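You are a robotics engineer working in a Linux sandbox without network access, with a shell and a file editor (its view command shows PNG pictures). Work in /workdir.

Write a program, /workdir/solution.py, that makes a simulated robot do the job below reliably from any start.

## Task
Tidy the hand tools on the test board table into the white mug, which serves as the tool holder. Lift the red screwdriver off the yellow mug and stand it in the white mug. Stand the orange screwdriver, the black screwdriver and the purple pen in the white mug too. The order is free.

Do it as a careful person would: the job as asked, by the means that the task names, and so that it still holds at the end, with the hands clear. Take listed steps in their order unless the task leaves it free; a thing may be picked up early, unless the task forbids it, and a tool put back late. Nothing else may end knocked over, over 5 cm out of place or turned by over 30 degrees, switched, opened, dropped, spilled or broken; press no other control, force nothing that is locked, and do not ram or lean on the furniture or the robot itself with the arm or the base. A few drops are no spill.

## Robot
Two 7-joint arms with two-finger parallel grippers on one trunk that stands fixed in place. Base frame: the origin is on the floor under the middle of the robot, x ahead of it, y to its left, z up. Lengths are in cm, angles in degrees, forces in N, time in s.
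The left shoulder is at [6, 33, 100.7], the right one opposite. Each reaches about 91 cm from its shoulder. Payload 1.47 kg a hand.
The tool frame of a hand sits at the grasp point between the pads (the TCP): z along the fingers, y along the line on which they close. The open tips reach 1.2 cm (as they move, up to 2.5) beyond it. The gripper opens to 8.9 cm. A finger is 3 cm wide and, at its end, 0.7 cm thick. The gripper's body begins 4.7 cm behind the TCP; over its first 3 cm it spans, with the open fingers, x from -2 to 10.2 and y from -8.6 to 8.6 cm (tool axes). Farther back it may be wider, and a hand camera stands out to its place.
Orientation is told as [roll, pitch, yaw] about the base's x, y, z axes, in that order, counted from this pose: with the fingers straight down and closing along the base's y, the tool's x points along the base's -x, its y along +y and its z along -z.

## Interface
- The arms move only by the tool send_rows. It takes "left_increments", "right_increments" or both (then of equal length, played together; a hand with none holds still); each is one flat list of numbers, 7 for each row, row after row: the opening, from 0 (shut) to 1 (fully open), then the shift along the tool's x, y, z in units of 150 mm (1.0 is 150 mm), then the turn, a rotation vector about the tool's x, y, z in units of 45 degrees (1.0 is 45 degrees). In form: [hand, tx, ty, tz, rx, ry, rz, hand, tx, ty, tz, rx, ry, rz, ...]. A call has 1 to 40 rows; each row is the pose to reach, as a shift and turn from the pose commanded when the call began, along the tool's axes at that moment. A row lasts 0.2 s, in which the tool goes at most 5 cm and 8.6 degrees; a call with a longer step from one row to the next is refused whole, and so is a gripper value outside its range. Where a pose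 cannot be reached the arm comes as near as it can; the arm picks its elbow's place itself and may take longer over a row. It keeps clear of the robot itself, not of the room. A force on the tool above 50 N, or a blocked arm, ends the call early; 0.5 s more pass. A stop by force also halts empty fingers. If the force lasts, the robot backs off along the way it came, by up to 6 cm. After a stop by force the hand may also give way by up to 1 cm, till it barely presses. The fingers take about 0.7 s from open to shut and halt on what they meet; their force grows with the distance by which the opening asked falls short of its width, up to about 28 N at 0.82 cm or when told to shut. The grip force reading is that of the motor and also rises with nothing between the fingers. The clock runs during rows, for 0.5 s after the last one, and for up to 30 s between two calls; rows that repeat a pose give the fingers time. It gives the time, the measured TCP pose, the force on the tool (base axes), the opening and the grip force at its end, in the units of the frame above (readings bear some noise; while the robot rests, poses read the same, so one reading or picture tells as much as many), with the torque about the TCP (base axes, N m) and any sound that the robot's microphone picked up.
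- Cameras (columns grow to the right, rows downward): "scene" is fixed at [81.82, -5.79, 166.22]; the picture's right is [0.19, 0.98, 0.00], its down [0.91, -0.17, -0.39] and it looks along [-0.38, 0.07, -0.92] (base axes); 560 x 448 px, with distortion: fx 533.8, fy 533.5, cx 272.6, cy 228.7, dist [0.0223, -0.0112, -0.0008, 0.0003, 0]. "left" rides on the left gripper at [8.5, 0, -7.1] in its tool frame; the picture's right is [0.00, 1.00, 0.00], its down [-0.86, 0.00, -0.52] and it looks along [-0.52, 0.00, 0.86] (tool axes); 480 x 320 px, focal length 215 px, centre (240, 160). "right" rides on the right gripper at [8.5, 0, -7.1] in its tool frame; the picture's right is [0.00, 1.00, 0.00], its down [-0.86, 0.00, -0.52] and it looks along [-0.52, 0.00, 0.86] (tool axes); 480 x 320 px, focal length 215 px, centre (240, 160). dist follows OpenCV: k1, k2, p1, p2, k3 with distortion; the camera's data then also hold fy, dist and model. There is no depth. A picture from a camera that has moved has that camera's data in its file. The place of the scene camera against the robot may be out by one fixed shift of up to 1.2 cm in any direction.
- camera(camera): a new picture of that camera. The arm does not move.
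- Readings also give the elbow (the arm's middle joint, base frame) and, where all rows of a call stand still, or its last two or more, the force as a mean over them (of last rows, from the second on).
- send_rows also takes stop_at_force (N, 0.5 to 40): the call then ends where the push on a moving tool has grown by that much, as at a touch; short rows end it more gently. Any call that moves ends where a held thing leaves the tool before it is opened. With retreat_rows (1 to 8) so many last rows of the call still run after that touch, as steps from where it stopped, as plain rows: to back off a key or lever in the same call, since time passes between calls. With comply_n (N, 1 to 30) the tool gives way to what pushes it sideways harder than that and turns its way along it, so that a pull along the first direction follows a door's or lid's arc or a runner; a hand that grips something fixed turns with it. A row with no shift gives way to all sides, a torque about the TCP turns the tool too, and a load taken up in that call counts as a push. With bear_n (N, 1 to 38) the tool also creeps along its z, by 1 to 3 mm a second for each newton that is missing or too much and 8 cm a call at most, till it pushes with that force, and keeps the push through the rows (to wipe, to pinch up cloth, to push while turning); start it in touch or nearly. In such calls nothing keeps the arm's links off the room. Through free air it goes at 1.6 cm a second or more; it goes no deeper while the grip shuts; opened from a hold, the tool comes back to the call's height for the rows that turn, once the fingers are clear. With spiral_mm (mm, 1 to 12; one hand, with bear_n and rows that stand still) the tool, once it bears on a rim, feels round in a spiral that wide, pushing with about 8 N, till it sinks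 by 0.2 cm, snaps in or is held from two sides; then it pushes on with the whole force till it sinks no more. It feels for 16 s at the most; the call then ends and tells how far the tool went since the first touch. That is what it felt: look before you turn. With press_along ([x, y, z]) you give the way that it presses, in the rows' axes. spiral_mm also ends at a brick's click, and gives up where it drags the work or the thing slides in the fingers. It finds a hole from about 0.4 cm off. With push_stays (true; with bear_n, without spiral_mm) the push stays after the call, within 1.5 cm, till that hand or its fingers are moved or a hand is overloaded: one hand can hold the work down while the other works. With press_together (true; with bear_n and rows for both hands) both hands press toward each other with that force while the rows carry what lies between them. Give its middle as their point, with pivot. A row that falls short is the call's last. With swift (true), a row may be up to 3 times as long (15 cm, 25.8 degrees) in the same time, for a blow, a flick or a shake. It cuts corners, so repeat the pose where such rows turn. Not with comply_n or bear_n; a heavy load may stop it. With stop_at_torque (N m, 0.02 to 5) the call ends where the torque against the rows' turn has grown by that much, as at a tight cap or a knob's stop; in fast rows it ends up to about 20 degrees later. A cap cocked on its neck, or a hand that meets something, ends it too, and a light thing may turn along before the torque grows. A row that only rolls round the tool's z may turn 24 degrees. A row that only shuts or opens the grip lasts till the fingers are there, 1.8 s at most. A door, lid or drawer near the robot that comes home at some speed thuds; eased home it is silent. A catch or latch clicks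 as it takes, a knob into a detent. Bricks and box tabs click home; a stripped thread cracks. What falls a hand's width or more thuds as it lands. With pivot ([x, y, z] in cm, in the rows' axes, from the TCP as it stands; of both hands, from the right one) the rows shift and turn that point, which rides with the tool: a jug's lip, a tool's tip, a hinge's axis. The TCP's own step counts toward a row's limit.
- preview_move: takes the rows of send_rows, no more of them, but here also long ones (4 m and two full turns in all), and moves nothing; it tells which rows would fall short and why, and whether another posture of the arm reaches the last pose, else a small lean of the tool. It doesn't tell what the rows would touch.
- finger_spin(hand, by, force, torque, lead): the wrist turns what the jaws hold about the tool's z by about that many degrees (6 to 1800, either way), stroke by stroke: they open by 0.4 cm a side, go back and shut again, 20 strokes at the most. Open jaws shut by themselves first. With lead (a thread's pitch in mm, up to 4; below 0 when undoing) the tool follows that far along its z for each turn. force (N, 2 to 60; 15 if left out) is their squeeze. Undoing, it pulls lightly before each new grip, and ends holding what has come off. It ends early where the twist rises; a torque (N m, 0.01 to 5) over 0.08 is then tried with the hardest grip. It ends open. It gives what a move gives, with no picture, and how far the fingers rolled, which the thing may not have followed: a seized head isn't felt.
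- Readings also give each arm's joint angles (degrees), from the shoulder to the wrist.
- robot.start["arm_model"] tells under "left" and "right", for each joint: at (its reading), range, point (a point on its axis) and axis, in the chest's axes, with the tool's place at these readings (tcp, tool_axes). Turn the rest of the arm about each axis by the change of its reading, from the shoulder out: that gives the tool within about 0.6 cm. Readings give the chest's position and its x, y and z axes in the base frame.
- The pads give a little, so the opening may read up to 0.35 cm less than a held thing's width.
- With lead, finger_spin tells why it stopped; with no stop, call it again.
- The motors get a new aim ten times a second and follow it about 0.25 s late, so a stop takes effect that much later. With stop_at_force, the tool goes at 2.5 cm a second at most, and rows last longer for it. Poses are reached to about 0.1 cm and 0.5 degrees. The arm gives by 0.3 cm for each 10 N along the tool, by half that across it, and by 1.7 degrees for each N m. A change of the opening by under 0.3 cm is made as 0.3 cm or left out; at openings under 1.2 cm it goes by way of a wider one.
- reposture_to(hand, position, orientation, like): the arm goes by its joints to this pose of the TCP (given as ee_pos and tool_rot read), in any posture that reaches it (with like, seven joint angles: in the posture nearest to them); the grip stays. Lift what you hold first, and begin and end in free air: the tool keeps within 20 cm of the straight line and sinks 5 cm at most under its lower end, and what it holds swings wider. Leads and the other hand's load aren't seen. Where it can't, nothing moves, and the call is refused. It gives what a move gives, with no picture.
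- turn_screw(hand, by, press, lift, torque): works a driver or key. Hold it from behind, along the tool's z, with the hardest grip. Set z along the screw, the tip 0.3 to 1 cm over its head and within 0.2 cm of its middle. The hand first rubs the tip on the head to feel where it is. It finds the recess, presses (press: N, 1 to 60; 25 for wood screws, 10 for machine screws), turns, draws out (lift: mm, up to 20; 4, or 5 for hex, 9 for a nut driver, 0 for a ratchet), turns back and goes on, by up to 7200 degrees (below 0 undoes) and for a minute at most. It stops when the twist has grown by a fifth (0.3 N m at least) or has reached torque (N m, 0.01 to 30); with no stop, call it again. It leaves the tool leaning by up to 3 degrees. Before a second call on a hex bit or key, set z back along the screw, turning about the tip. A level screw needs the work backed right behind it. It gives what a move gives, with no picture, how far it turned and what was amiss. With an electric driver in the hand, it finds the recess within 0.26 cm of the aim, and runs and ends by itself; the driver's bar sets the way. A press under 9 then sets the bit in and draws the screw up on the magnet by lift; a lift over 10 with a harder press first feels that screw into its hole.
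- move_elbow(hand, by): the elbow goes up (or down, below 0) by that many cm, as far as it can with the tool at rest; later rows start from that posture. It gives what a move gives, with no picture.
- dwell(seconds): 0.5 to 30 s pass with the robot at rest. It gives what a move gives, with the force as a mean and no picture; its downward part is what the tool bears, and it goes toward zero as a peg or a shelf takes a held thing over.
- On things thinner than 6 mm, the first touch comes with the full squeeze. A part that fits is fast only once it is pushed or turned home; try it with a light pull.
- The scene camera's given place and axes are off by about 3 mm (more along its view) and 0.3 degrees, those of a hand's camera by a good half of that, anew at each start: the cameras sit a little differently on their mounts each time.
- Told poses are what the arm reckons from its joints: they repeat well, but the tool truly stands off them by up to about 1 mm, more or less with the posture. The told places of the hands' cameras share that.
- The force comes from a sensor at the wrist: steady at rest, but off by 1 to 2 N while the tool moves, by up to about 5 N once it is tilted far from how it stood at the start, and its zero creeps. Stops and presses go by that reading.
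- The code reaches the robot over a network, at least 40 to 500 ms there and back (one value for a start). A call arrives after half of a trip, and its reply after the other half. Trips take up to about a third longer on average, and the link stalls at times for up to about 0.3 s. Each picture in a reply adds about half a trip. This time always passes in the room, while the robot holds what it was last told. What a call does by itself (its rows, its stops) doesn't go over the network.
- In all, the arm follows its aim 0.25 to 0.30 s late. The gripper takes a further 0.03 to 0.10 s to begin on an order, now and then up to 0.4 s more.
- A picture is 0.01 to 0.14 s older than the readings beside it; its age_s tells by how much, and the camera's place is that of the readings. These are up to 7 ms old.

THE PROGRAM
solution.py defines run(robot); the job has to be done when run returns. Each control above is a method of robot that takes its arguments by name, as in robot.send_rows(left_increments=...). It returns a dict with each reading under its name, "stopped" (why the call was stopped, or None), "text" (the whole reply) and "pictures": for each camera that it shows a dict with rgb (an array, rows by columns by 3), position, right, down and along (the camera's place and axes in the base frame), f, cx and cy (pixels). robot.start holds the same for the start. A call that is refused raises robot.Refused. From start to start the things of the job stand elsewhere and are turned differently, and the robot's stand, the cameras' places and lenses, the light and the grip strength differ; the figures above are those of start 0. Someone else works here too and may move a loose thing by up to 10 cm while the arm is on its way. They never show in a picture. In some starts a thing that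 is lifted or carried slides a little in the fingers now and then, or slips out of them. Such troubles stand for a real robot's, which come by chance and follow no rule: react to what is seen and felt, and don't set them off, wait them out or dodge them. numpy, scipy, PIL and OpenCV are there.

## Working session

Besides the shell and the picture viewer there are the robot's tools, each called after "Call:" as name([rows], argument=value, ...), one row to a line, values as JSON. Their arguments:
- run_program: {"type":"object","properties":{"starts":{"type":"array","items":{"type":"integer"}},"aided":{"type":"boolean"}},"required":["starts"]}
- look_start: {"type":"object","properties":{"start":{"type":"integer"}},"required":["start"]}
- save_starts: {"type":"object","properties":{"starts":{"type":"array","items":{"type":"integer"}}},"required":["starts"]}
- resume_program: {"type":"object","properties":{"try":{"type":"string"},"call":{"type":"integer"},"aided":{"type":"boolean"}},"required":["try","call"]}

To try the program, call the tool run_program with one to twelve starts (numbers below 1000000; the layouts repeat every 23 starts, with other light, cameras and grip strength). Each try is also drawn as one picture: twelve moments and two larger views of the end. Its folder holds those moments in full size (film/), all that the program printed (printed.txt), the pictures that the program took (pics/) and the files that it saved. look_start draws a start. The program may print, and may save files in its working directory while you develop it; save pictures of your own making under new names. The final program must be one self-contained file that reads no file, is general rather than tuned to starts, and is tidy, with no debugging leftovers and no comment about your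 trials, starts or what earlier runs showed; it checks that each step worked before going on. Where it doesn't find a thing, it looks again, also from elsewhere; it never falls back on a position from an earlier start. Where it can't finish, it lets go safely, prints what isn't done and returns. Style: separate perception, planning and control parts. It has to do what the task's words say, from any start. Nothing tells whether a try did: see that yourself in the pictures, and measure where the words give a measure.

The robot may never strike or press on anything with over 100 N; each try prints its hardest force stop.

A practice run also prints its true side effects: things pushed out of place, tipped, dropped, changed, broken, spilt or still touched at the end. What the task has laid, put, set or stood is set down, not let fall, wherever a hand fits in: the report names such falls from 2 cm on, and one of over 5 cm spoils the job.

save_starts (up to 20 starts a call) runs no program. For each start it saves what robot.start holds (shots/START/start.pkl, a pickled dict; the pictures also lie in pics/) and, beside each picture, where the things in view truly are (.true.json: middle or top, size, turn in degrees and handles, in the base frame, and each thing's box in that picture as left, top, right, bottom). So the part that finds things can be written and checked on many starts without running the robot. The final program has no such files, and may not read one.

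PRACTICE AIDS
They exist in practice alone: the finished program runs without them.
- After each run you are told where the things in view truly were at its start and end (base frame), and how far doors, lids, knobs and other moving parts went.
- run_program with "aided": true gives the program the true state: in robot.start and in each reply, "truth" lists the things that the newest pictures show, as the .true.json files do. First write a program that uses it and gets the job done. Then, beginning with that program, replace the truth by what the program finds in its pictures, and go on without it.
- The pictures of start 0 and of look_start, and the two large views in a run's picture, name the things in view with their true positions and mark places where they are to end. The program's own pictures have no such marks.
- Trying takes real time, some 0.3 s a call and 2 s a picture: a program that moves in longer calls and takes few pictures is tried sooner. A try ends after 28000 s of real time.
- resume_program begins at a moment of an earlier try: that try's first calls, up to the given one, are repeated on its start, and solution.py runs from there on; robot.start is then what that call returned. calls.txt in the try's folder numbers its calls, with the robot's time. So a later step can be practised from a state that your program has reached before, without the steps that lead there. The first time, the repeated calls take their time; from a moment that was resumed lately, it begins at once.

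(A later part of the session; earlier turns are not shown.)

Call:
run_program(starts=[473,474,475,476,477,478,479,481,482])

```text
start 473: the program ran to its end; ended at 391 s after 164 calls; force stops 0; side effects: none; picture: runs/019_start473/film.png
truly, at the start (base frame, cm): terminal screwdriver middle [49.7, 5.6, 82.7], turned 45.0 degrees; mug middle [72.2, 19.4, 78.5], turned 75.0 degrees; terminal screwdriver middle [57.1, -2.0, 73.9], turned 45.0 degrees; terminal screwdriver middle [60.7, -6.9, 73.9], turned 45.0 degrees; pen middle [69.6, -14.7, 73.4], turned 135.0 degrees; door entry panel middle [45.7, 22.9, 86.6], turned -43.0 degrees; mug middle [48.3, 6.8, 77.6], turned 135.0 degrees
truly, at the end (base frame, cm): terminal screwdriver middle [72.3, 17.1, 80.1], turned 97.0 degrees; mug middle [72.2, 19.4, 78.5], turned 75.0 degrees; terminal screwdriver middle [73.1, 18.9, 80.2], turned -56.0 degrees; terminal screwdriver middle [70.0, 17.5, 80.2], turned 79.0 degrees; pen middle [72.0, 18.3, 80.3], turned 132.0 degrees; door entry panel middle [45.7, 22.9, 86.6], turned -43.0 degrees
truly, parts that move: system test board two key slides from 0 (shut) to 2 (open) mm: -0 at the start, -0 to -0 on the way, -0 at the end; system test board five key slides from 0 (shut) to 2 (open) mm: -0 at the start, -0 to -0 on the way, -0 at the end; system test board three key slides from 0 (shut) to 2 (open) mm: -0 at the start, -0 to -0 on the way, -0 at the end; system test board one key slides from 0 (shut) to 2 (open) mm: -0 at the start, -0 to -0 on the way, -0 at the end; system test board six key slides from 0 (shut) to 2 (open) mm: -0 at the start, -0 to -0 on the way, -0 at the end; system test board four key slides from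 0 (shut) to 2 (open) mm: -0 at the start, -0 to -0 on the way, -0 at the end; system test board eight key slides from 0 (shut) to 2 (open) mm: -0 at the start, -0 to -0 on the way, -0 at the end; system test board nine key slides from 0 (shut) to 2 (open) mm: -0 at the start, -0 to -0 on the way, -0 at the end
Done: all four tools stand in the white mug.

start 474: the program ran to its end; ended at 308 s after 165 calls; force stops 0; side effects: none; picture: runs/019_start474/film.png
truly, at the start (base frame, cm): terminal screwdriver middle [49.6, 5.7, 82.7], turned 45.0 degrees; mug middle [69.3, 29.9, 78.5], turned 82.0 degrees; terminal screwdriver middle [56.1, -4.0, 73.9], turned 45.0 degrees; terminal screwdriver middle [61.0, -4.8, 73.9], turned 42.0 degrees; pen middle [67.0, -12.6, 73.4], turned 93.0 degrees; door entry panel middle [45.5, 23.0, 86.6], turned -43.0 degrees; mug middle [48.2, 7.0, 77.6], turned 135.0 degrees; system test board one key middle [74.8, 39.4, 92.2], slid to -0.0 (shut 0.0, open 0.2); system test board four key middle [74.5, 39.0, 88.8], slid to -0.0 (shut 0.0, open 0.2); system test board two key middle [77.8, 36.4, 92.2], slid to -0.0 (shut 0.0, open 0.2); antistatic bag middle [57.9, 39.0, 73.8]; system test board five key middle [77.4, 36.1, 88.8], slid to -0.0 (shut 0.0, open 0.2); system test board seven key middle [74.1, 38.7, 85.5], slid to -0.0 (shut 0.0, open 0.2); system test board three key middle [80.8, 33.5, 92.2], slid to -0.0 (shut 0.0, open 0.2)
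truly, at the end (base frame, cm): terminal screwdriver middle [68.5, 27.2, 80.1], turned 124.0 degrees; mug middle [69.3, 29.9, 78.5], turned 82.0 degrees; terminal screwdriver middle [68.0, 29.2, 80.2], turned -122.0 degrees; terminal screwdriver middle [68.7, 28.1, 81.8], turned 66.0 degrees; pen middle [71.3, 26.9, 80.4], turned 156.0 degrees; door entry panel middle [45.5, 23.0, 86.6], turned -43.0 degrees; antistatic bag middle [57.9, 39.0, 73.8]
truly, parts that move: system test board one key slides from 0 (shut) to 2 (open) mm: -0 at the start, -0 to -0 on the way, -0 at the end; system test board four key slides from 0 (shut) to 2 (open) mm: -0 at the start, -0 to -0 on the way, -0 at the end; system test board two key slides from 0 (shut) to 2 (open) mm: -0 at the start, -0 to -0 on the way, -0 at the end; system test board five key slides from 0 (shut) to 2 (open) mm: -0 at the start, -0 to -0 on the way, -0 at the end; system test board seven key slides from 0 (shut) to 2 (open) mm: -0 at the start, -0 to -0 on the way, -0 at the end; system test board three key slides from 0 (shut) to 2 (open) mm: -0 at the start, -0 to -0 on the way, -0 at the end; system test board six key slides from 0 (shut) to 2 (open) mm: -0 at the start, -0 to -0 on the way, -0 at the end; system test board nine key slides from 0 (shut) to 2 (open) mm: -0 at the start, -0 to -0 on the way, -0 at the end
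Done: all four tools stand in the white mug.

start 475: the program ran to its end; ended at 296 s after 137 calls; force stops 0; side effects: none; picture: runs/019_start475/film.png
truly, at the start (base frame, cm): terminal screwdriver middle [57.3, 6.1, 82.7], turned 0.0 degrees; mug middle [81.0, 5.7, 78.5], turned -100.0 degrees; terminal screwdriver middle [69.2, -0.7, 73.9], turned 83.0 degrees; terminal screwdriver middle [44.5, -8.9, 73.9], turned 86.0 degrees; pen middle [57.5, -19.2, 73.4], turned 168.0 degrees; door entry panel middle [66.7, 21.2, 86.6], turned -88.0 degrees; mug middle [57.2, 8.0, 77.6], turned 90.0 degrees
truly, at the end (base frame, cm): terminal screwdriver middle [83.2, 8.9, 80.9], turned -140.0 degrees; mug middle [81.0, 5.7, 78.5], turned -100.0 degrees; terminal screwdriver middle [81.5, 7.2, 80.0], turned 152.0 degrees; terminal screwdriver middle [81.0, 10.1, 81.0], turned -85.0 degrees; pen middle [79.8, 7.8, 79.6], turned -87.0 degrees; door entry panel middle [66.7, 21.2, 86.6], turned -88.0 degrees
truly, parts that move: system test board three key slides from 0 (shut) to 2 (open) mm: -0 at the start, -0 to -0 on the way, -0 at the end; system test board two key slides from 0 (shut) to 2 (open) mm: -0 at the start, -0 to -0 on the way, -0 at the end; system test board six key slides from 0 (shut) to 2 (open) mm: -0 at the start, -0 to -0 on the way, -0 at the end; system test board five key slides from 0 (shut) to 2 (open) mm: -0 at the start, -0 to -0 on the way, -0 at the end; system test board one key slides from 0 (shut) to 2 (open) mm: -0 at the start, -0 to -0 on the way, -0 at the end; system test board nine key slides from 0 (shut) to 2 (open) mm: -0 at the start, -0 to -0 on the way, -0 at the end; system test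 board eight key slides from 0 (shut) to 2 (open) mm: -0 at the start, -0 to -0 on the way, -0 at the end; system test board four key slides from 0 (shut) to 2 (open) mm: -0 at the start, -0 to -0 on the way, -0 at the end
Done: all four tools stand in the white mug.

start 476: the program ran to its end; ended at 436 s after 193 calls; force stops 0; side effects: none; picture: runs/019_start476/film.png
truly, at the start (base frame, cm): terminal screwdriver middle [34.1, -25.5, 82.7], turned 0.0 degrees; mug middle [50.8, -30.9, 78.5], turned 24.0 degrees; terminal screwdriver middle [32.9, -50.8, 73.9], turned -2.0 degrees; terminal screwdriver middle [31.5, -34.7, 73.9], turned 4.0 degrees; pen middle [37.3, -44.1, 73.4], turned -20.0 degrees; door entry panel middle [43.5, -10.6, 86.6], turned -88.0 degrees; circuit board middle [48.2, -54.2, 73.6], turned 82.0 degrees; system test board three key middle [75.8, -33.4, 92.2], slid to -0.0 (shut 0.0, open 0.2); mug middle [34.0, -23.6, 77.6], turned 90.0 degrees; system test board six key middle [75.3, -33.4, 88.8], slid to -0.0 (shut 0.0, open 0.2); relay middle [61.2, -44.3, 74.7], turned 10.0 degrees; system test board two key middle [75.8, -29.2, 92.2], slid to -0.0 (shut 0.0, open 0.2)
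truly, at the end (base frame, cm): terminal screwdriver middle [48.2, -31.2, 80.0], turned -94.0 degrees; mug middle [50.8, -31.0, 78.5], turned 24.0 degrees; terminal screwdriver middle [49.0, -32.8, 80.1], turned 20.0 degrees; terminal screwdriver middle [50.7, -32.4, 80.2], turned 80.0 degrees; pen middle [50.7, -29.8, 80.4], turned -123.0 degrees; mug middle [34.0, -23.6, 77.6], turned 90.0 degrees; door entry panel middle [43.5, -10.6, 86.6], turned -88.0 degrees; circuit board middle [48.2, -54.2, 73.6], turned 82.0 degrees
truly, parts that move: system test board three key slides from 0 (shut) to 2 (open) mm: -0 at the start, -0 to -0 on the way, -0 at the end; system test board six key slides from 0 (shut) to 2 (open) mm: -0 at the start, -0 to -0 on the way, -0 at the end; system test board two key slides from 0 (shut) to 2 (open) mm: -0 at the start, -0 to -0 on the way, -0 at the end; system test board five key slides from 0 (shut) to 2 (open) mm: -0 at the start, -0 to -0 on the way, -0 at the end; system test board one key slides from 0 (shut) to 2 (open) mm: -0 at the start, -0 to -0 on the way, -0 at the end; system test board nine key slides from 0 (shut) to 2 (open) mm: -0 at the start, -0 to -0 on the way, -0 at the end; system test board four key slides from 0 (shut) to 2 (open) mm: -0 at the start, -0 to -0 on the way, -0 at the end; system test board eight key slides from 0 (shut) to 2 (open) mm: -0 at the start, -0 to -0 on the way, -0 at the end
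Done: all four tools stand in the white mug.

start 477: the program ran to its end; ended at 281 s after 141 calls; force stops 0; side effects: none; picture: runs/019_start477/film.png
truly, at the start (base frame, cm): terminal screwdriver middle [49.1, 7.5, 82.7], turned 0.0 degrees; mug middle [70.2, 4.3, 78.5], turned 53.0 degrees; terminal screwdriver middle [53.4, -3.2, 73.9], turned 17.0 degrees; terminal screwdriver middle [48.0, -9.1, 73.9], turned 0.0 degrees; pen middle [46.0, -13.0, 73.4], turned -1.0 degrees; door entry panel middle [58.5, 22.6, 86.6], turned -88.0 degrees; mug middle [49.0, 9.4, 77.6], turned 90.0 degrees; circuit board middle [63.2, -21.6, 73.6], turned 83.0 degrees
truly, at the end (base frame, cm): terminal screwdriver middle [68.7, 3.8, 80.2], turned -119.0 degrees; mug middle [70.2, 4.3, 78.5], turned 54.0 degrees; terminal screwdriver middle [69.8, 2.5, 80.1], turned -149.0 degrees; terminal screwdriver middle [69.9, 0.8, 80.6], turned 168.0 degrees; pen middle [68.2, 5.2, 80.3], turned -111.0 degrees; door entry panel middle [58.5, 22.6, 86.6], turned -88.0 degrees; antistatic bag middle [46.6, -54.9, 73.6]
truly, parts that move: system test board six key slides from 0 (shut) to 2 (open) mm: -0 at the start, -0 to -0 on the way, -0 at the end; system test board nine key slides from 0 (shut) to 2 (open) mm: -0 at the start, -0 to -0 on the way, -0 at the end; system test board five key slides from 0 (shut) to 2 (open) mm: -0 at the start, -0 to -0 on the way, -0 at the end; system test board hash key slides from 0 (shut) to 2 (open) mm: -0 at the start, -0 to -0 on the way, -0 at the end; system test board eight key slides from 0 (shut) to 2 (open) mm: -0 at the start, -0 to -0 on the way, -0 at the end; system test board four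 key slides from 0 (shut) to 2 (open) mm: -0 at the start, -0 to -0 on the way, -0 at the end; system test board zero key slides from 0 (shut) to 2 (open) mm: -0 at the start, -0 to -0 on the way, -0 at the end; system test board seven key slides from 0 (shut) to 2 (open) mm: -0 at the start, -0 to -0 on the way, -0 at the end
Done: all four tools stand in the white mug.

start 478: the program ran to its end; ended at 313 s after 140 calls; force stops 0; side effects: none; picture: runs/019_start478/film.png
truly, at the start (base frame, cm): terminal screwdriver middle [51.7, 10.8, 82.7], turned 45.0 degrees; mug middle [73.0, 10.3, 78.5], turned -165.0 degrees; terminal screwdriver middle [59.0, 3.2, 73.9], turned 45.0 degrees; terminal screwdriver middle [62.6, -1.8, 73.9], turned 45.0 degrees; pen middle [67.2, -4.9, 73.4], turned 45.0 degrees; door entry panel middle [47.6, 28.0, 86.6], turned -43.0 degrees; mug middle [50.2, 12.0, 77.6], turned 135.0 degrees
truly, at the end (base frame, cm): terminal screwdriver middle [75.0, 10.4, 80.0], turned 118.0 degrees; mug middle [73.0, 10.3, 78.5], turned -165.0 degrees; terminal screwdriver middle [75.5, 12.1, 80.5], turned -116.0 degrees; terminal screwdriver middle [73.8, 8.6, 80.9], turned 82.0 degrees; pen middle [73.1, 13.1, 80.6], turned -73.0 degrees; door entry panel middle [47.6, 28.0, 86.6], turned -43.0 degrees; antistatic bag middle [57.9, 46.0, 73.8]
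truly, parts that move: system test board three key slides from 0 (shut) to 2 (open) mm: -0 at the start, -0 to -0 on the way, -0 at the end; system test board five key slides from 0 (shut) to 2 (open) mm: -0 at the start, -0 to -0 on the way, -0 at the end; system test board six key slides from 0 (shut) to 2 (open) mm: -0 at the start, -0 to -0 on the way, -0 at the end; system test board eight key slides from 0 (shut) to 2 (open) mm: -0 at the start, -0 to -0 on the way, -0 at the end; system test board nine key slides from 0 (shut) to 2 (open) mm: -0 at the start, -0 to -0 on the way, -0 at the end; system test board hash key slides from 0 (shut) to 2 (open) mm: -0 at the start, -0 to -0 on the way, -0 at the end; system test board zero key slides from 0 (shut) to 2 (open) mm: -0 at the start, -0 to -0 on the way, -0 at the end; system test board two key slides from 0 (shut) to 2 (open) mm: -0 at the start, -0 to -0 on the way, -0 at the end
Done: all four tools stand in the white mug.

start 479: the program ran to its end; ended at 282 s after 148 calls; force stops 0; side effects: none; picture: runs/019_start479/film.png
truly, at the start (base frame, cm): terminal screwdriver middle [44.3, -23.9, 82.7], turned 0.0 degrees; mug middle [61.3, -35.8, 78.5], turned -109.0 degrees; terminal screwdriver middle [45.8, -35.5, 73.9], turned -8.0 degrees; terminal screwdriver middle [34.3, -25.9, 73.9], turned 89.0 degrees; pen middle [44.3, -46.0, 73.4], turned 0.0 degrees; door entry panel middle [53.7, -8.8, 86.6], turned -88.0 degrees; mug middle [44.2, -22.0, 77.6], turned 90.0 degrees; circuit board middle [58.4, -52.6, 73.6], turned 81.0 degrees
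truly, at the end (base frame, cm): terminal screwdriver middle [61.8, -32.6, 80.1], turned -157.0 degrees; mug middle [61.3, -35.7, 78.5], turned -109.0 degrees; terminal screwdriver middle [59.9, -32.2, 81.1], turned -38.0 degrees; terminal screwdriver middle [61.5, -34.6, 80.0], turned 109.0 degrees; pen middle [64.0, -34.6, 80.3], turned 150.0 degrees; mug middle [44.2, -22.0, 77.6], turned 90.0 degrees; door entry panel middle [53.7, -8.8, 86.6], turned -88.0 degrees
truly, parts that move: system test board three key slides from 0 (shut) to 2 (open) mm: -0 at the start, -0 to -0 on the way, -0 at the end; system test board six key slides from 0 (shut) to 2 (open) mm: -0 at the start, -0 to -0 on the way, -0 at the end; system test board nine key slides from 0 (shut) to 2 (open) mm: -0 at the start, -0 to -0 on the way, -0 at the end; system test board two key slides from 0 (shut) to 2 (open) mm: -0 at the start, -0 to -0 on the way, -0 at the end; system test board five key slides from 0 (shut) to 2 (open) mm: -0 at the start, -0 to -0 on the way, -0 at the end; system test board hash key slides from 0 (shut) to 2 (open) mm: -0 at the start, -0 to -0 on the way, -0 at the end; system test board eight key slides from 0 (shut) to 2 (open) mm: -0 at the start, -0 to -0 on the way, -0 at the end; system test board zero key slides from 0 (shut) to 2 (open) mm: -0 at the start, -0 to -0 on the way, -0 at the end
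Done: all four tools stand in the white mug.

start 481: the program ran to its end; ended at 509 s after 253 calls; force stops 0; side effects: none; picture: runs/019_start481/film.png
truly, at the start (base frame, cm): terminal screwdriver middle [34.1, -23.9, 82.7], turned 0.0 degrees; mug middle [48.9, -39.3, 78.5], turned 150.0 degrees; terminal screwdriver middle [34.0, -34.5, 73.9], turned 0.0 degrees; terminal screwdriver middle [33.0, -40.5, 73.9], turned 0.0 degrees; pen middle [34.1, -46.0, 73.4], turned 0.0 degrees; door entry panel middle [43.4, -8.8, 86.6], turned -88.0 degrees; circuit board middle [48.2, -52.6, 73.6], turned 82.0 degrees; relay middle [61.2, -42.7, 74.7], turned 10.0 degrees; mug middle [34.0, -22.0, 77.6], turned 90.0 degrees
truly, at the end (base frame, cm): terminal screwdriver middle [50.9, -38.2, 80.8], turned -101.0 degrees; mug middle [48.9, -39.4, 78.5], turned 150.0 degrees; terminal screwdriver middle [49.5, -40.1, 80.1], turned 59.0 degrees; terminal screwdriver middle [51.1, -40.5, 80.0], turned -151.0 degrees; pen middle [49.6, -42.9, 80.5], turned 65.0 degrees; mug middle [34.0, -22.0, 77.6], turned 90.0 degrees; door entry panel middle [43.4, -8.8, 86.6], turned -88.0 degrees; circuit board middle [48.2, -52.6, 73.6], turned 82.0 degrees
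truly, parts that move: system test board one key slides from 0 (shut) to 2 (open) mm: -0 at the start, -0 to -0 on the way, -0 at the end; system test board four key slides from 0 (shut) to 2 (open) mm: -0 at the start, -0 to -0 on the way, -0 at the end; system test board two key slides from 0 (shut) to 2 (open) mm: -0 at the start, -0 to -0 on the way, -0 at the end; system test board five key slides from 0 (shut) to 2 (open) mm: -0 at the start, -0 to -0 on the way, -0 at the end; system test board seven key slides from 0 (shut) to 2 (open) mm: -0 at the start, -0 to -0 on the way, -0 at the end; system test board three key slides from 0 (shut) to 2 (open) mm: -0 at the start, -0 to -0 on the way, -0 at the end; system test board eight key slides from 0 (shut) to 2 (open) mm: -0 at the start, -0 to -0 on the way, -0 at the end; system test board star key slides from 0 (shut) to 2 (open) mm: -0 at the start, -0 to -0 on the way, -0 at the end
Done: all four tools stand in the white mug.

start 482: the program ran to its end; ended at 291 s after 138 calls; force stops 0; side effects: none; picture: runs/019_start482/film.png
truly, at the start (base frame, cm): terminal screwdriver middle [41.9, -28.9, 82.7], turned 0.0 degrees; mug middle [64.8, -21.0, 78.5], turned -7.0 degrees; terminal screwdriver middle [63.2, -42.4, 73.9], turned 98.0 degrees; terminal screwdriver middle [38.5, -50.9, 73.9], turned 52.0 degrees; pen middle [53.5, -37.3, 73.4], turned 94.0 degrees; door entry panel middle [51.3, -13.8, 86.6], turned -88.0 degrees; mug middle [41.8, -27.0, 77.6], turned 90.0 degrees; circuit board middle [56.0, -57.6, 73.6], turned 82.0 degrees; antistatic bag middle [68.5, -8.4, 73.8]; relay middle [69.0, -47.7, 74.7], turned 10.0 degrees
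truly, at the end (base frame, cm): terminal screwdriver middle [63.4, -18.6, 80.9], turned -99.0 degrees; mug middle [64.8, -21.0, 78.5], turned -7.0 degrees; terminal screwdriver middle [62.7, -20.3, 80.0], turned -22.0 degrees; terminal screwdriver middle [64.1, -21.5, 80.1], turned -142.0 degrees; pen middle [60.7, -21.5, 80.3], turned -6.0 degrees; mug middle [41.8, -27.0, 77.6], turned 90.0 degrees; door entry panel middle [51.3, -13.8, 86.6], turned -88.0 degrees
truly, parts that move: system test board three key slides from 0 (shut) to 2 (open) mm: -0 at the start, -0 to -0 on the way, -0 at the end; system test board six key slides from 0 (shut) to 2 (open) mm: -0 at the start, -0 to -0 on the way, -0 at the end; system test board two key slides from 0 (shut) to 2 (open) mm: -0 at the start, -0 to -0 on the way, -0 at the end; system test board nine key slides from 0 (shut) to 2 (open) mm: -0 at the start, -0 to -0 on the way, -0 at the end; system test board five key slides from 0 (shut) to 2 (open) mm: -0 at the start, -0 to -0 on the way, -0 at the end; system test board eight key slides from 0 (shut) to 2 (open) mm: -0 at the start, -0 to -0 on the way, -0 at the end; system test board hash key slides from 0 (shut) to 2 (open) mm: -0 at the start, -0 to -0 on the way, -0 at the end; system test board zero key slides from 0 (shut) to 2 (open) mm: -0 at the start, -0 to -0 on the way, -0 at the end
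Done: all four tools stand in the white mug.
```

```bash
cd /workdir; python - <<'E'
import glob
from PIL import Image, ImageDraw
ims=[]
for d in sorted(glob.glob('runs/019_start*')):
    f=sorted(glob.glob(d+'/film/11_*'))[0]
    ims.append((d[-3:],Image.open(f).convert('RGB')))
w,h=560,350
S=Image.new('RGB',(w*3,h*3))
for i,(n,im) in enumerate(ims):
    t=im.resize((w,h)); ImageDraw.Draw(t).text((4,4),n,fill=(255,255,0)); S.paste(t,((i%3)*w,(i//3)*h))
S.save('v/end019.png')
E
ls runs/019_start474/pics | grep png | tail -8; echo; cut -c1-150 runs/019_start481/calls.txt | head -12; wc -l runs/019_start481/calls.txt
```

```text
159_scene.png
167_left.png
169_left.png
178_left.png
183_scene.png
184_left.png
193_left.png
197_scene.png

1 1.9 s send_rows
2 3.6 s send_rows
3 5.2 s send_rows
4 12.0 s reposture_to
5 13.8 s reposture_to
6 15.6 s reposture_to
7 17.4 s reposture_to
8 18.6 s reposture_to
9 18.7 s camera
10 20.0 s camera
11 25.2 s reposture_to
12 27.1 s reposture_to
253 runs/019_start481/calls.txt
```

View /workdir/v/end019.png

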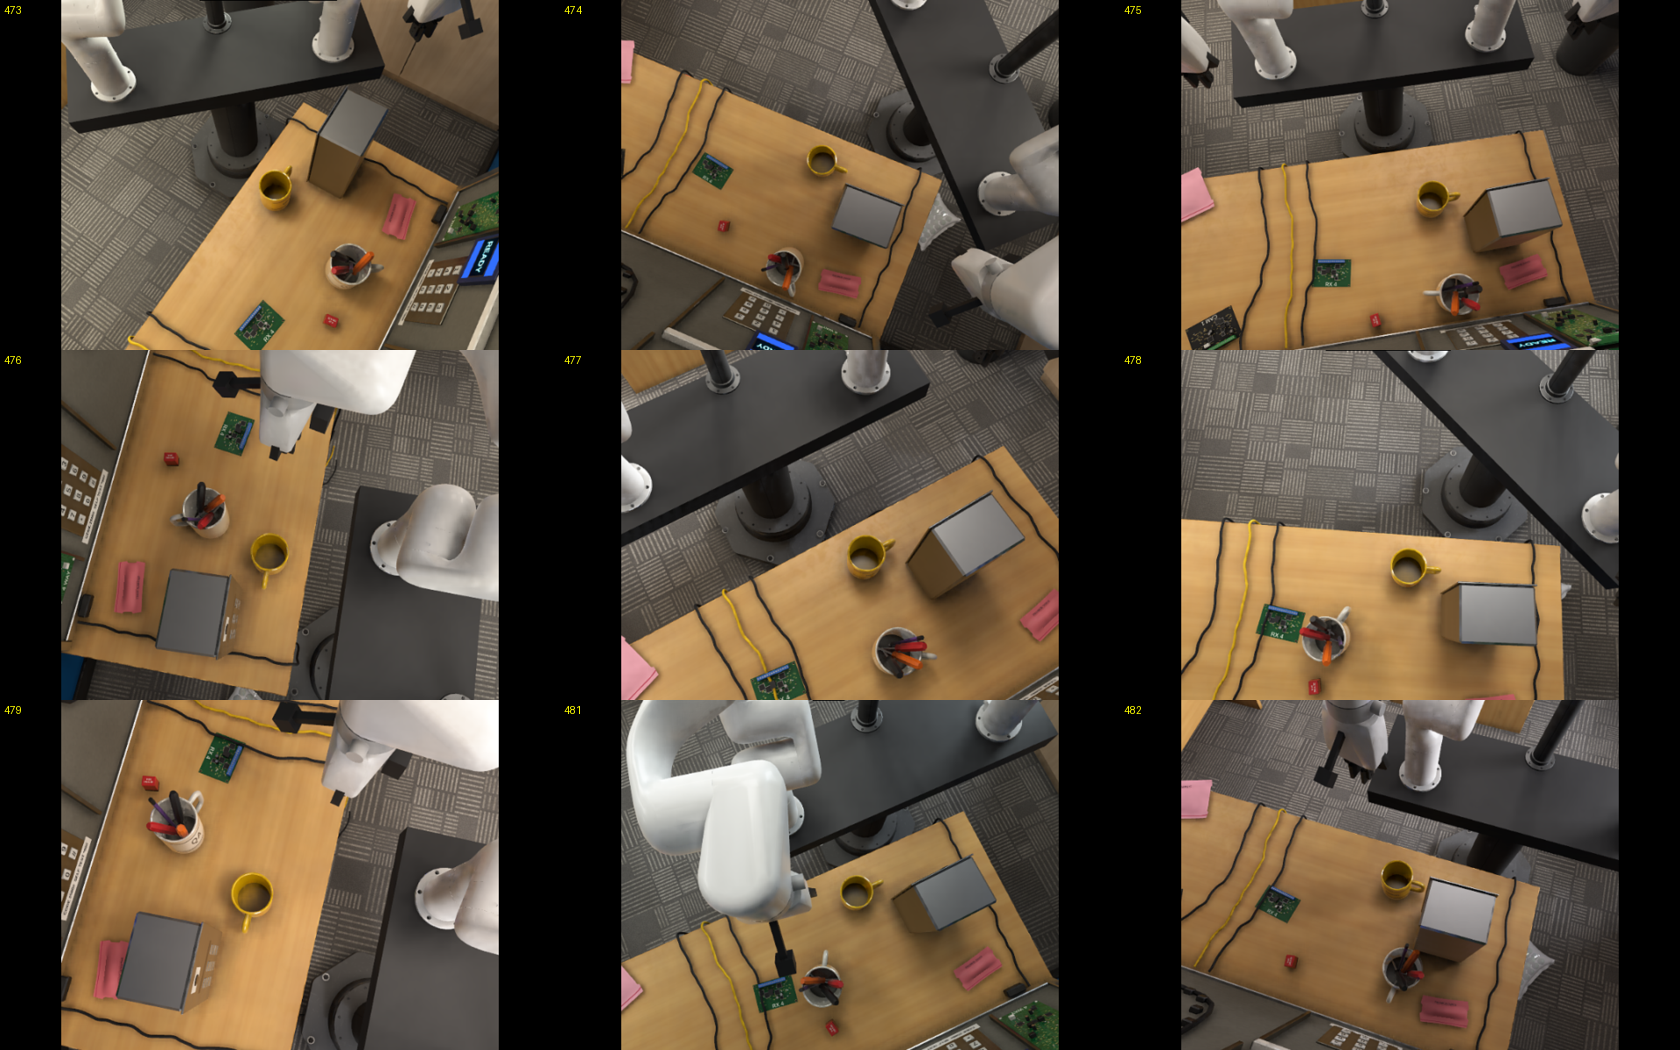

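View /workdir/runs/019_start474/film.png

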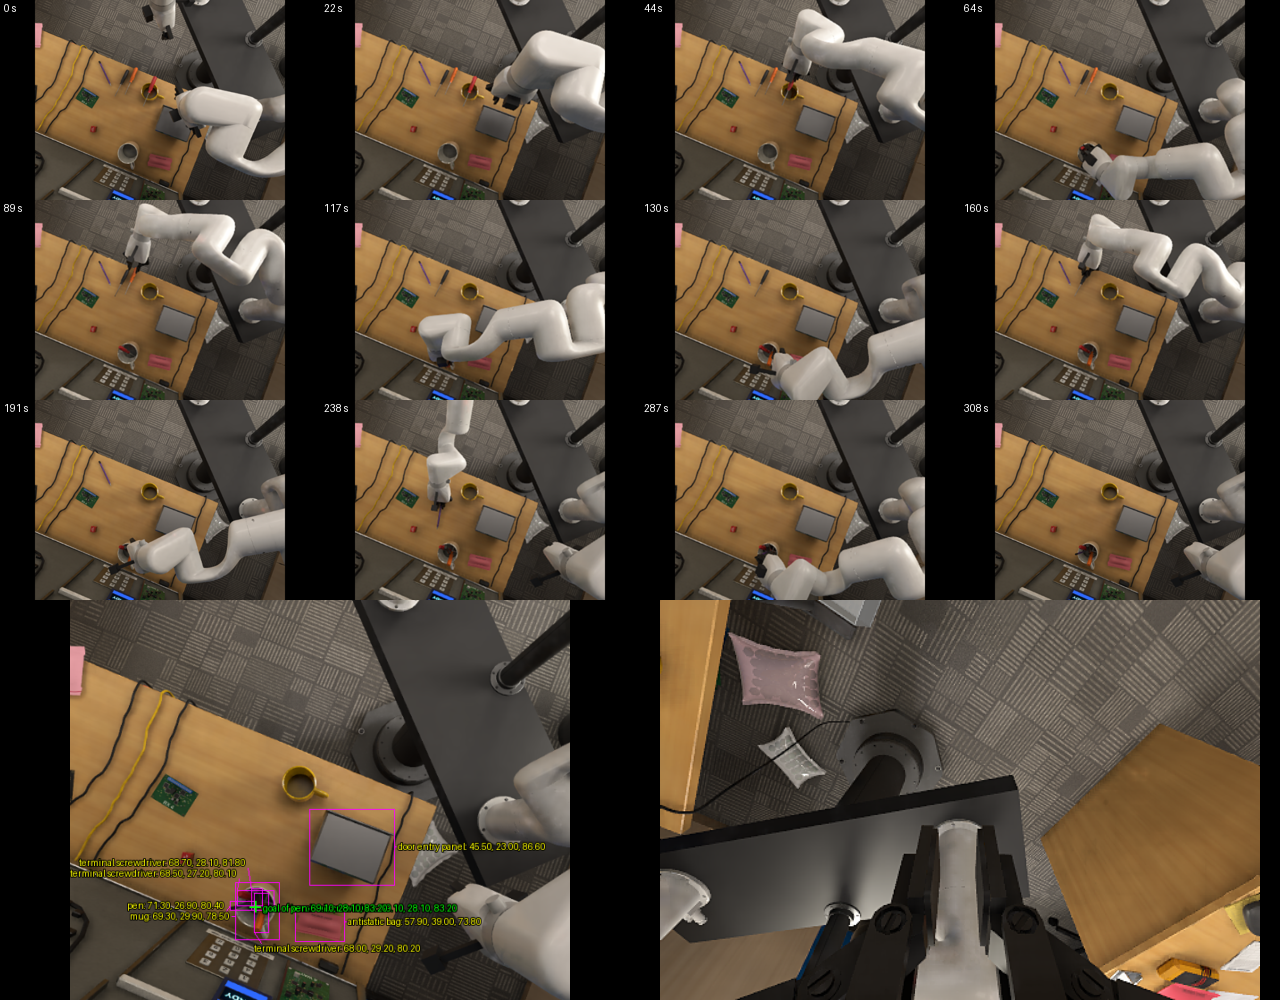

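View /workdir/runs/019_start481/film.png

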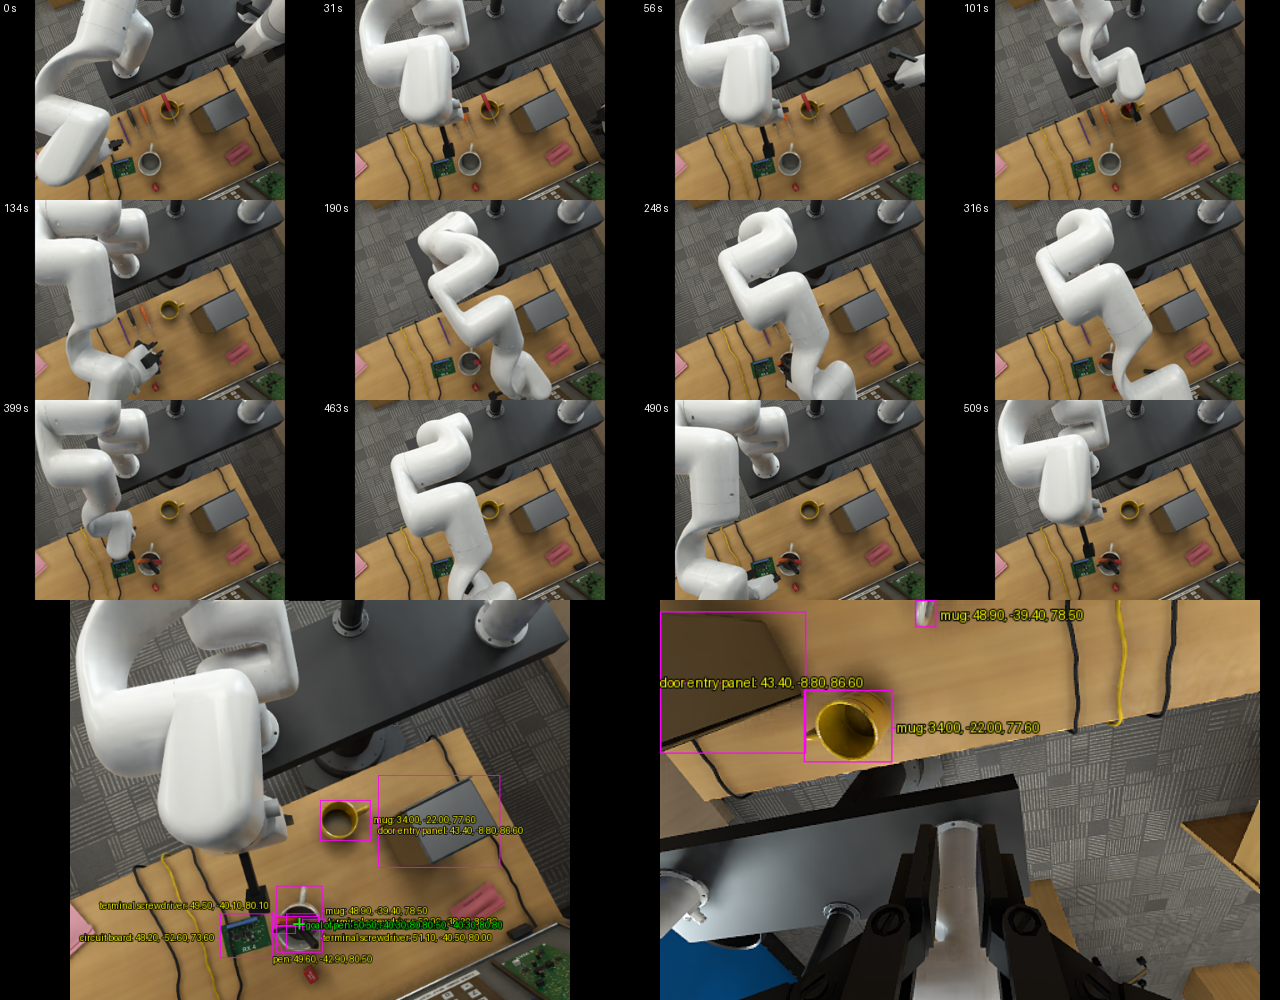

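```bash
cd /workdir; python - <<'E'
import glob,os
from PIL import Image, ImageDraw
fs=[f for f in sorted(glob.glob('runs/019_start474/pics/*.png')) if 'scene' not in f]
print([os.path.basename(f) for f in fs])
fs=fs[-12:]
S=Image.new('RGB',(480*4,320*3))
for i,f in enumerate(fs):
    t=Image.open(f).convert('RGB'); ImageDraw.Draw(t).text((4,4),os.path.basename(f),fill=(255,255,0)); S.paste(t,((i%4)*480,(i//4)*320))
S.save('v/c474.png')
fs=[f for f in sorted(glob.glob('runs/019_start481/pics/*.png')) if 'scene' not in f]
print(len(fs))
w,h=320,213
n=len(fs); cols=6; rows=(n+cols-1)//cols
S=Image.new('RGB',(w*cols,h*rows))
for i,f in enumerate(fs):
    t=Image.open(f).convert('RGB').resize((w,h)); ImageDraw.Draw(t).text((4,4),os.path.basename(f),fill=(255,255,0)); S.paste(t,((i%cols)*w,(i//cols)*h))
S.save('v/c481.png')
E
```

```text
['000_left.png', '000_right.png', '019_left.png', '022_left.png', '033_left.png', '040_left.png', '051_left.png', '058_left.png', '061_left.png', '075_left.png', '081_left.png', '092_left.png', '100_left.png', '103_left.png', '114_left.png', '120_left.png', '128_left.png', '137_right.png', '139_right.png', '158_right.png', '167_left.png', '169_left.png', '178_left.png', '184_left.png', '193_left.png']
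44
```

View /workdir/v/c474.png

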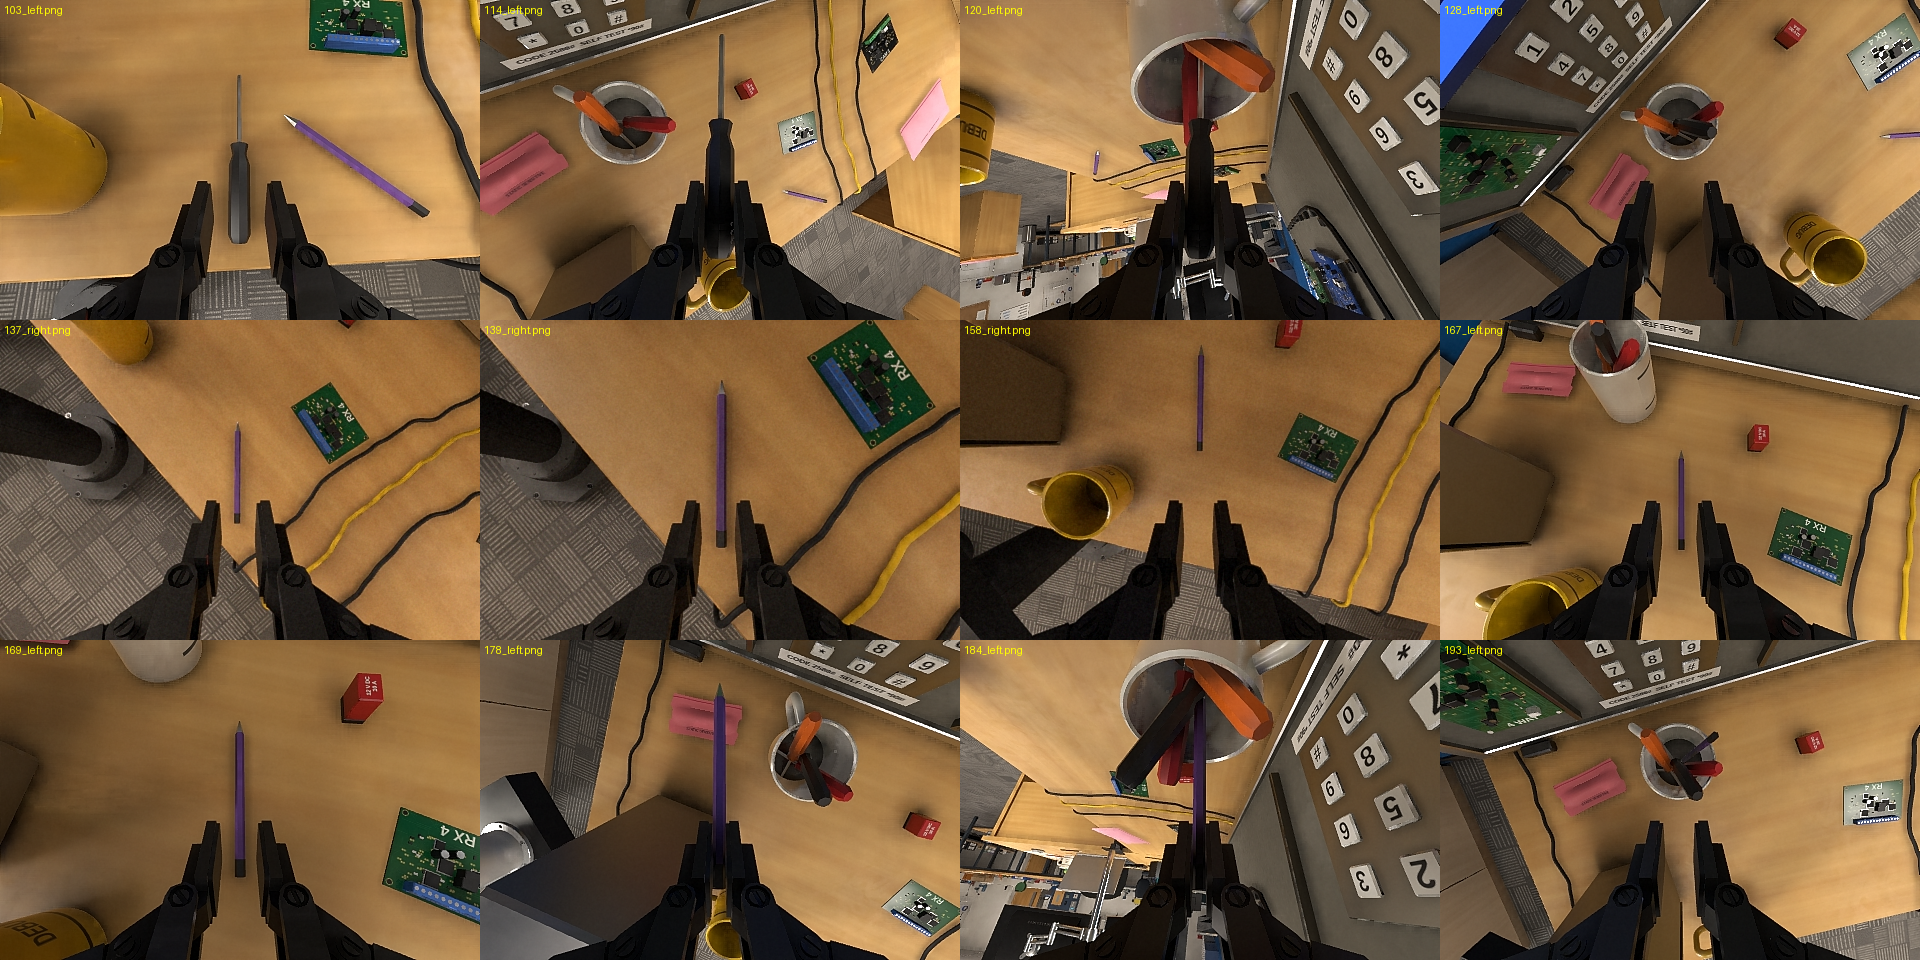

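View /workdir/v/c481.png

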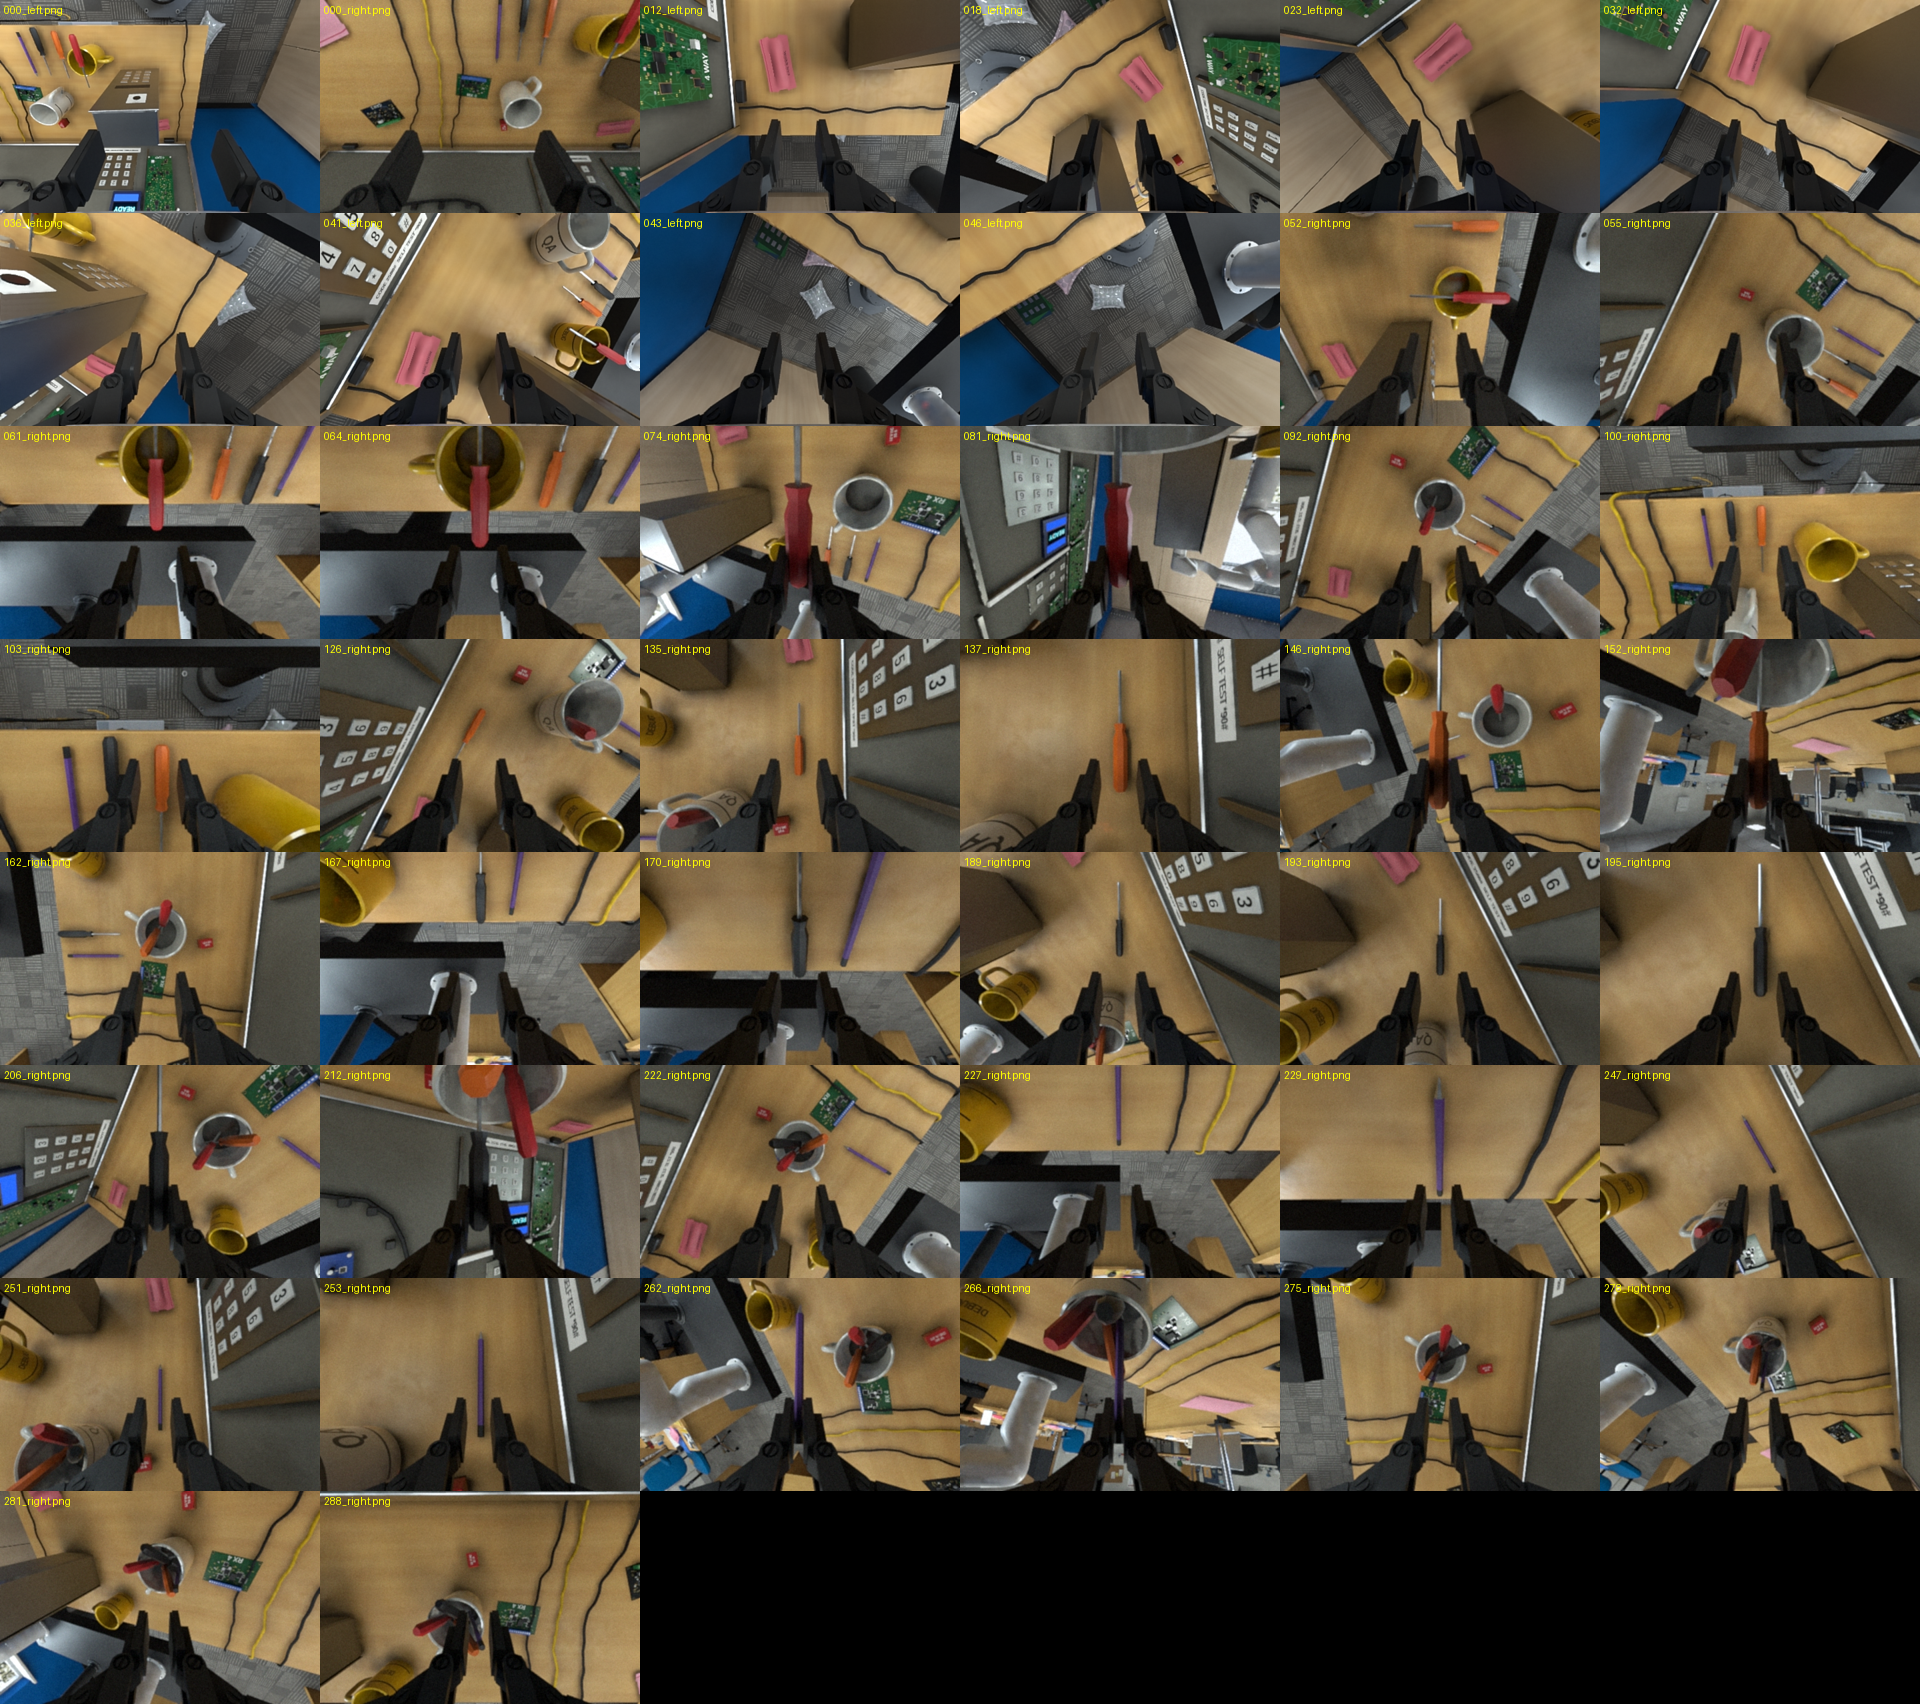

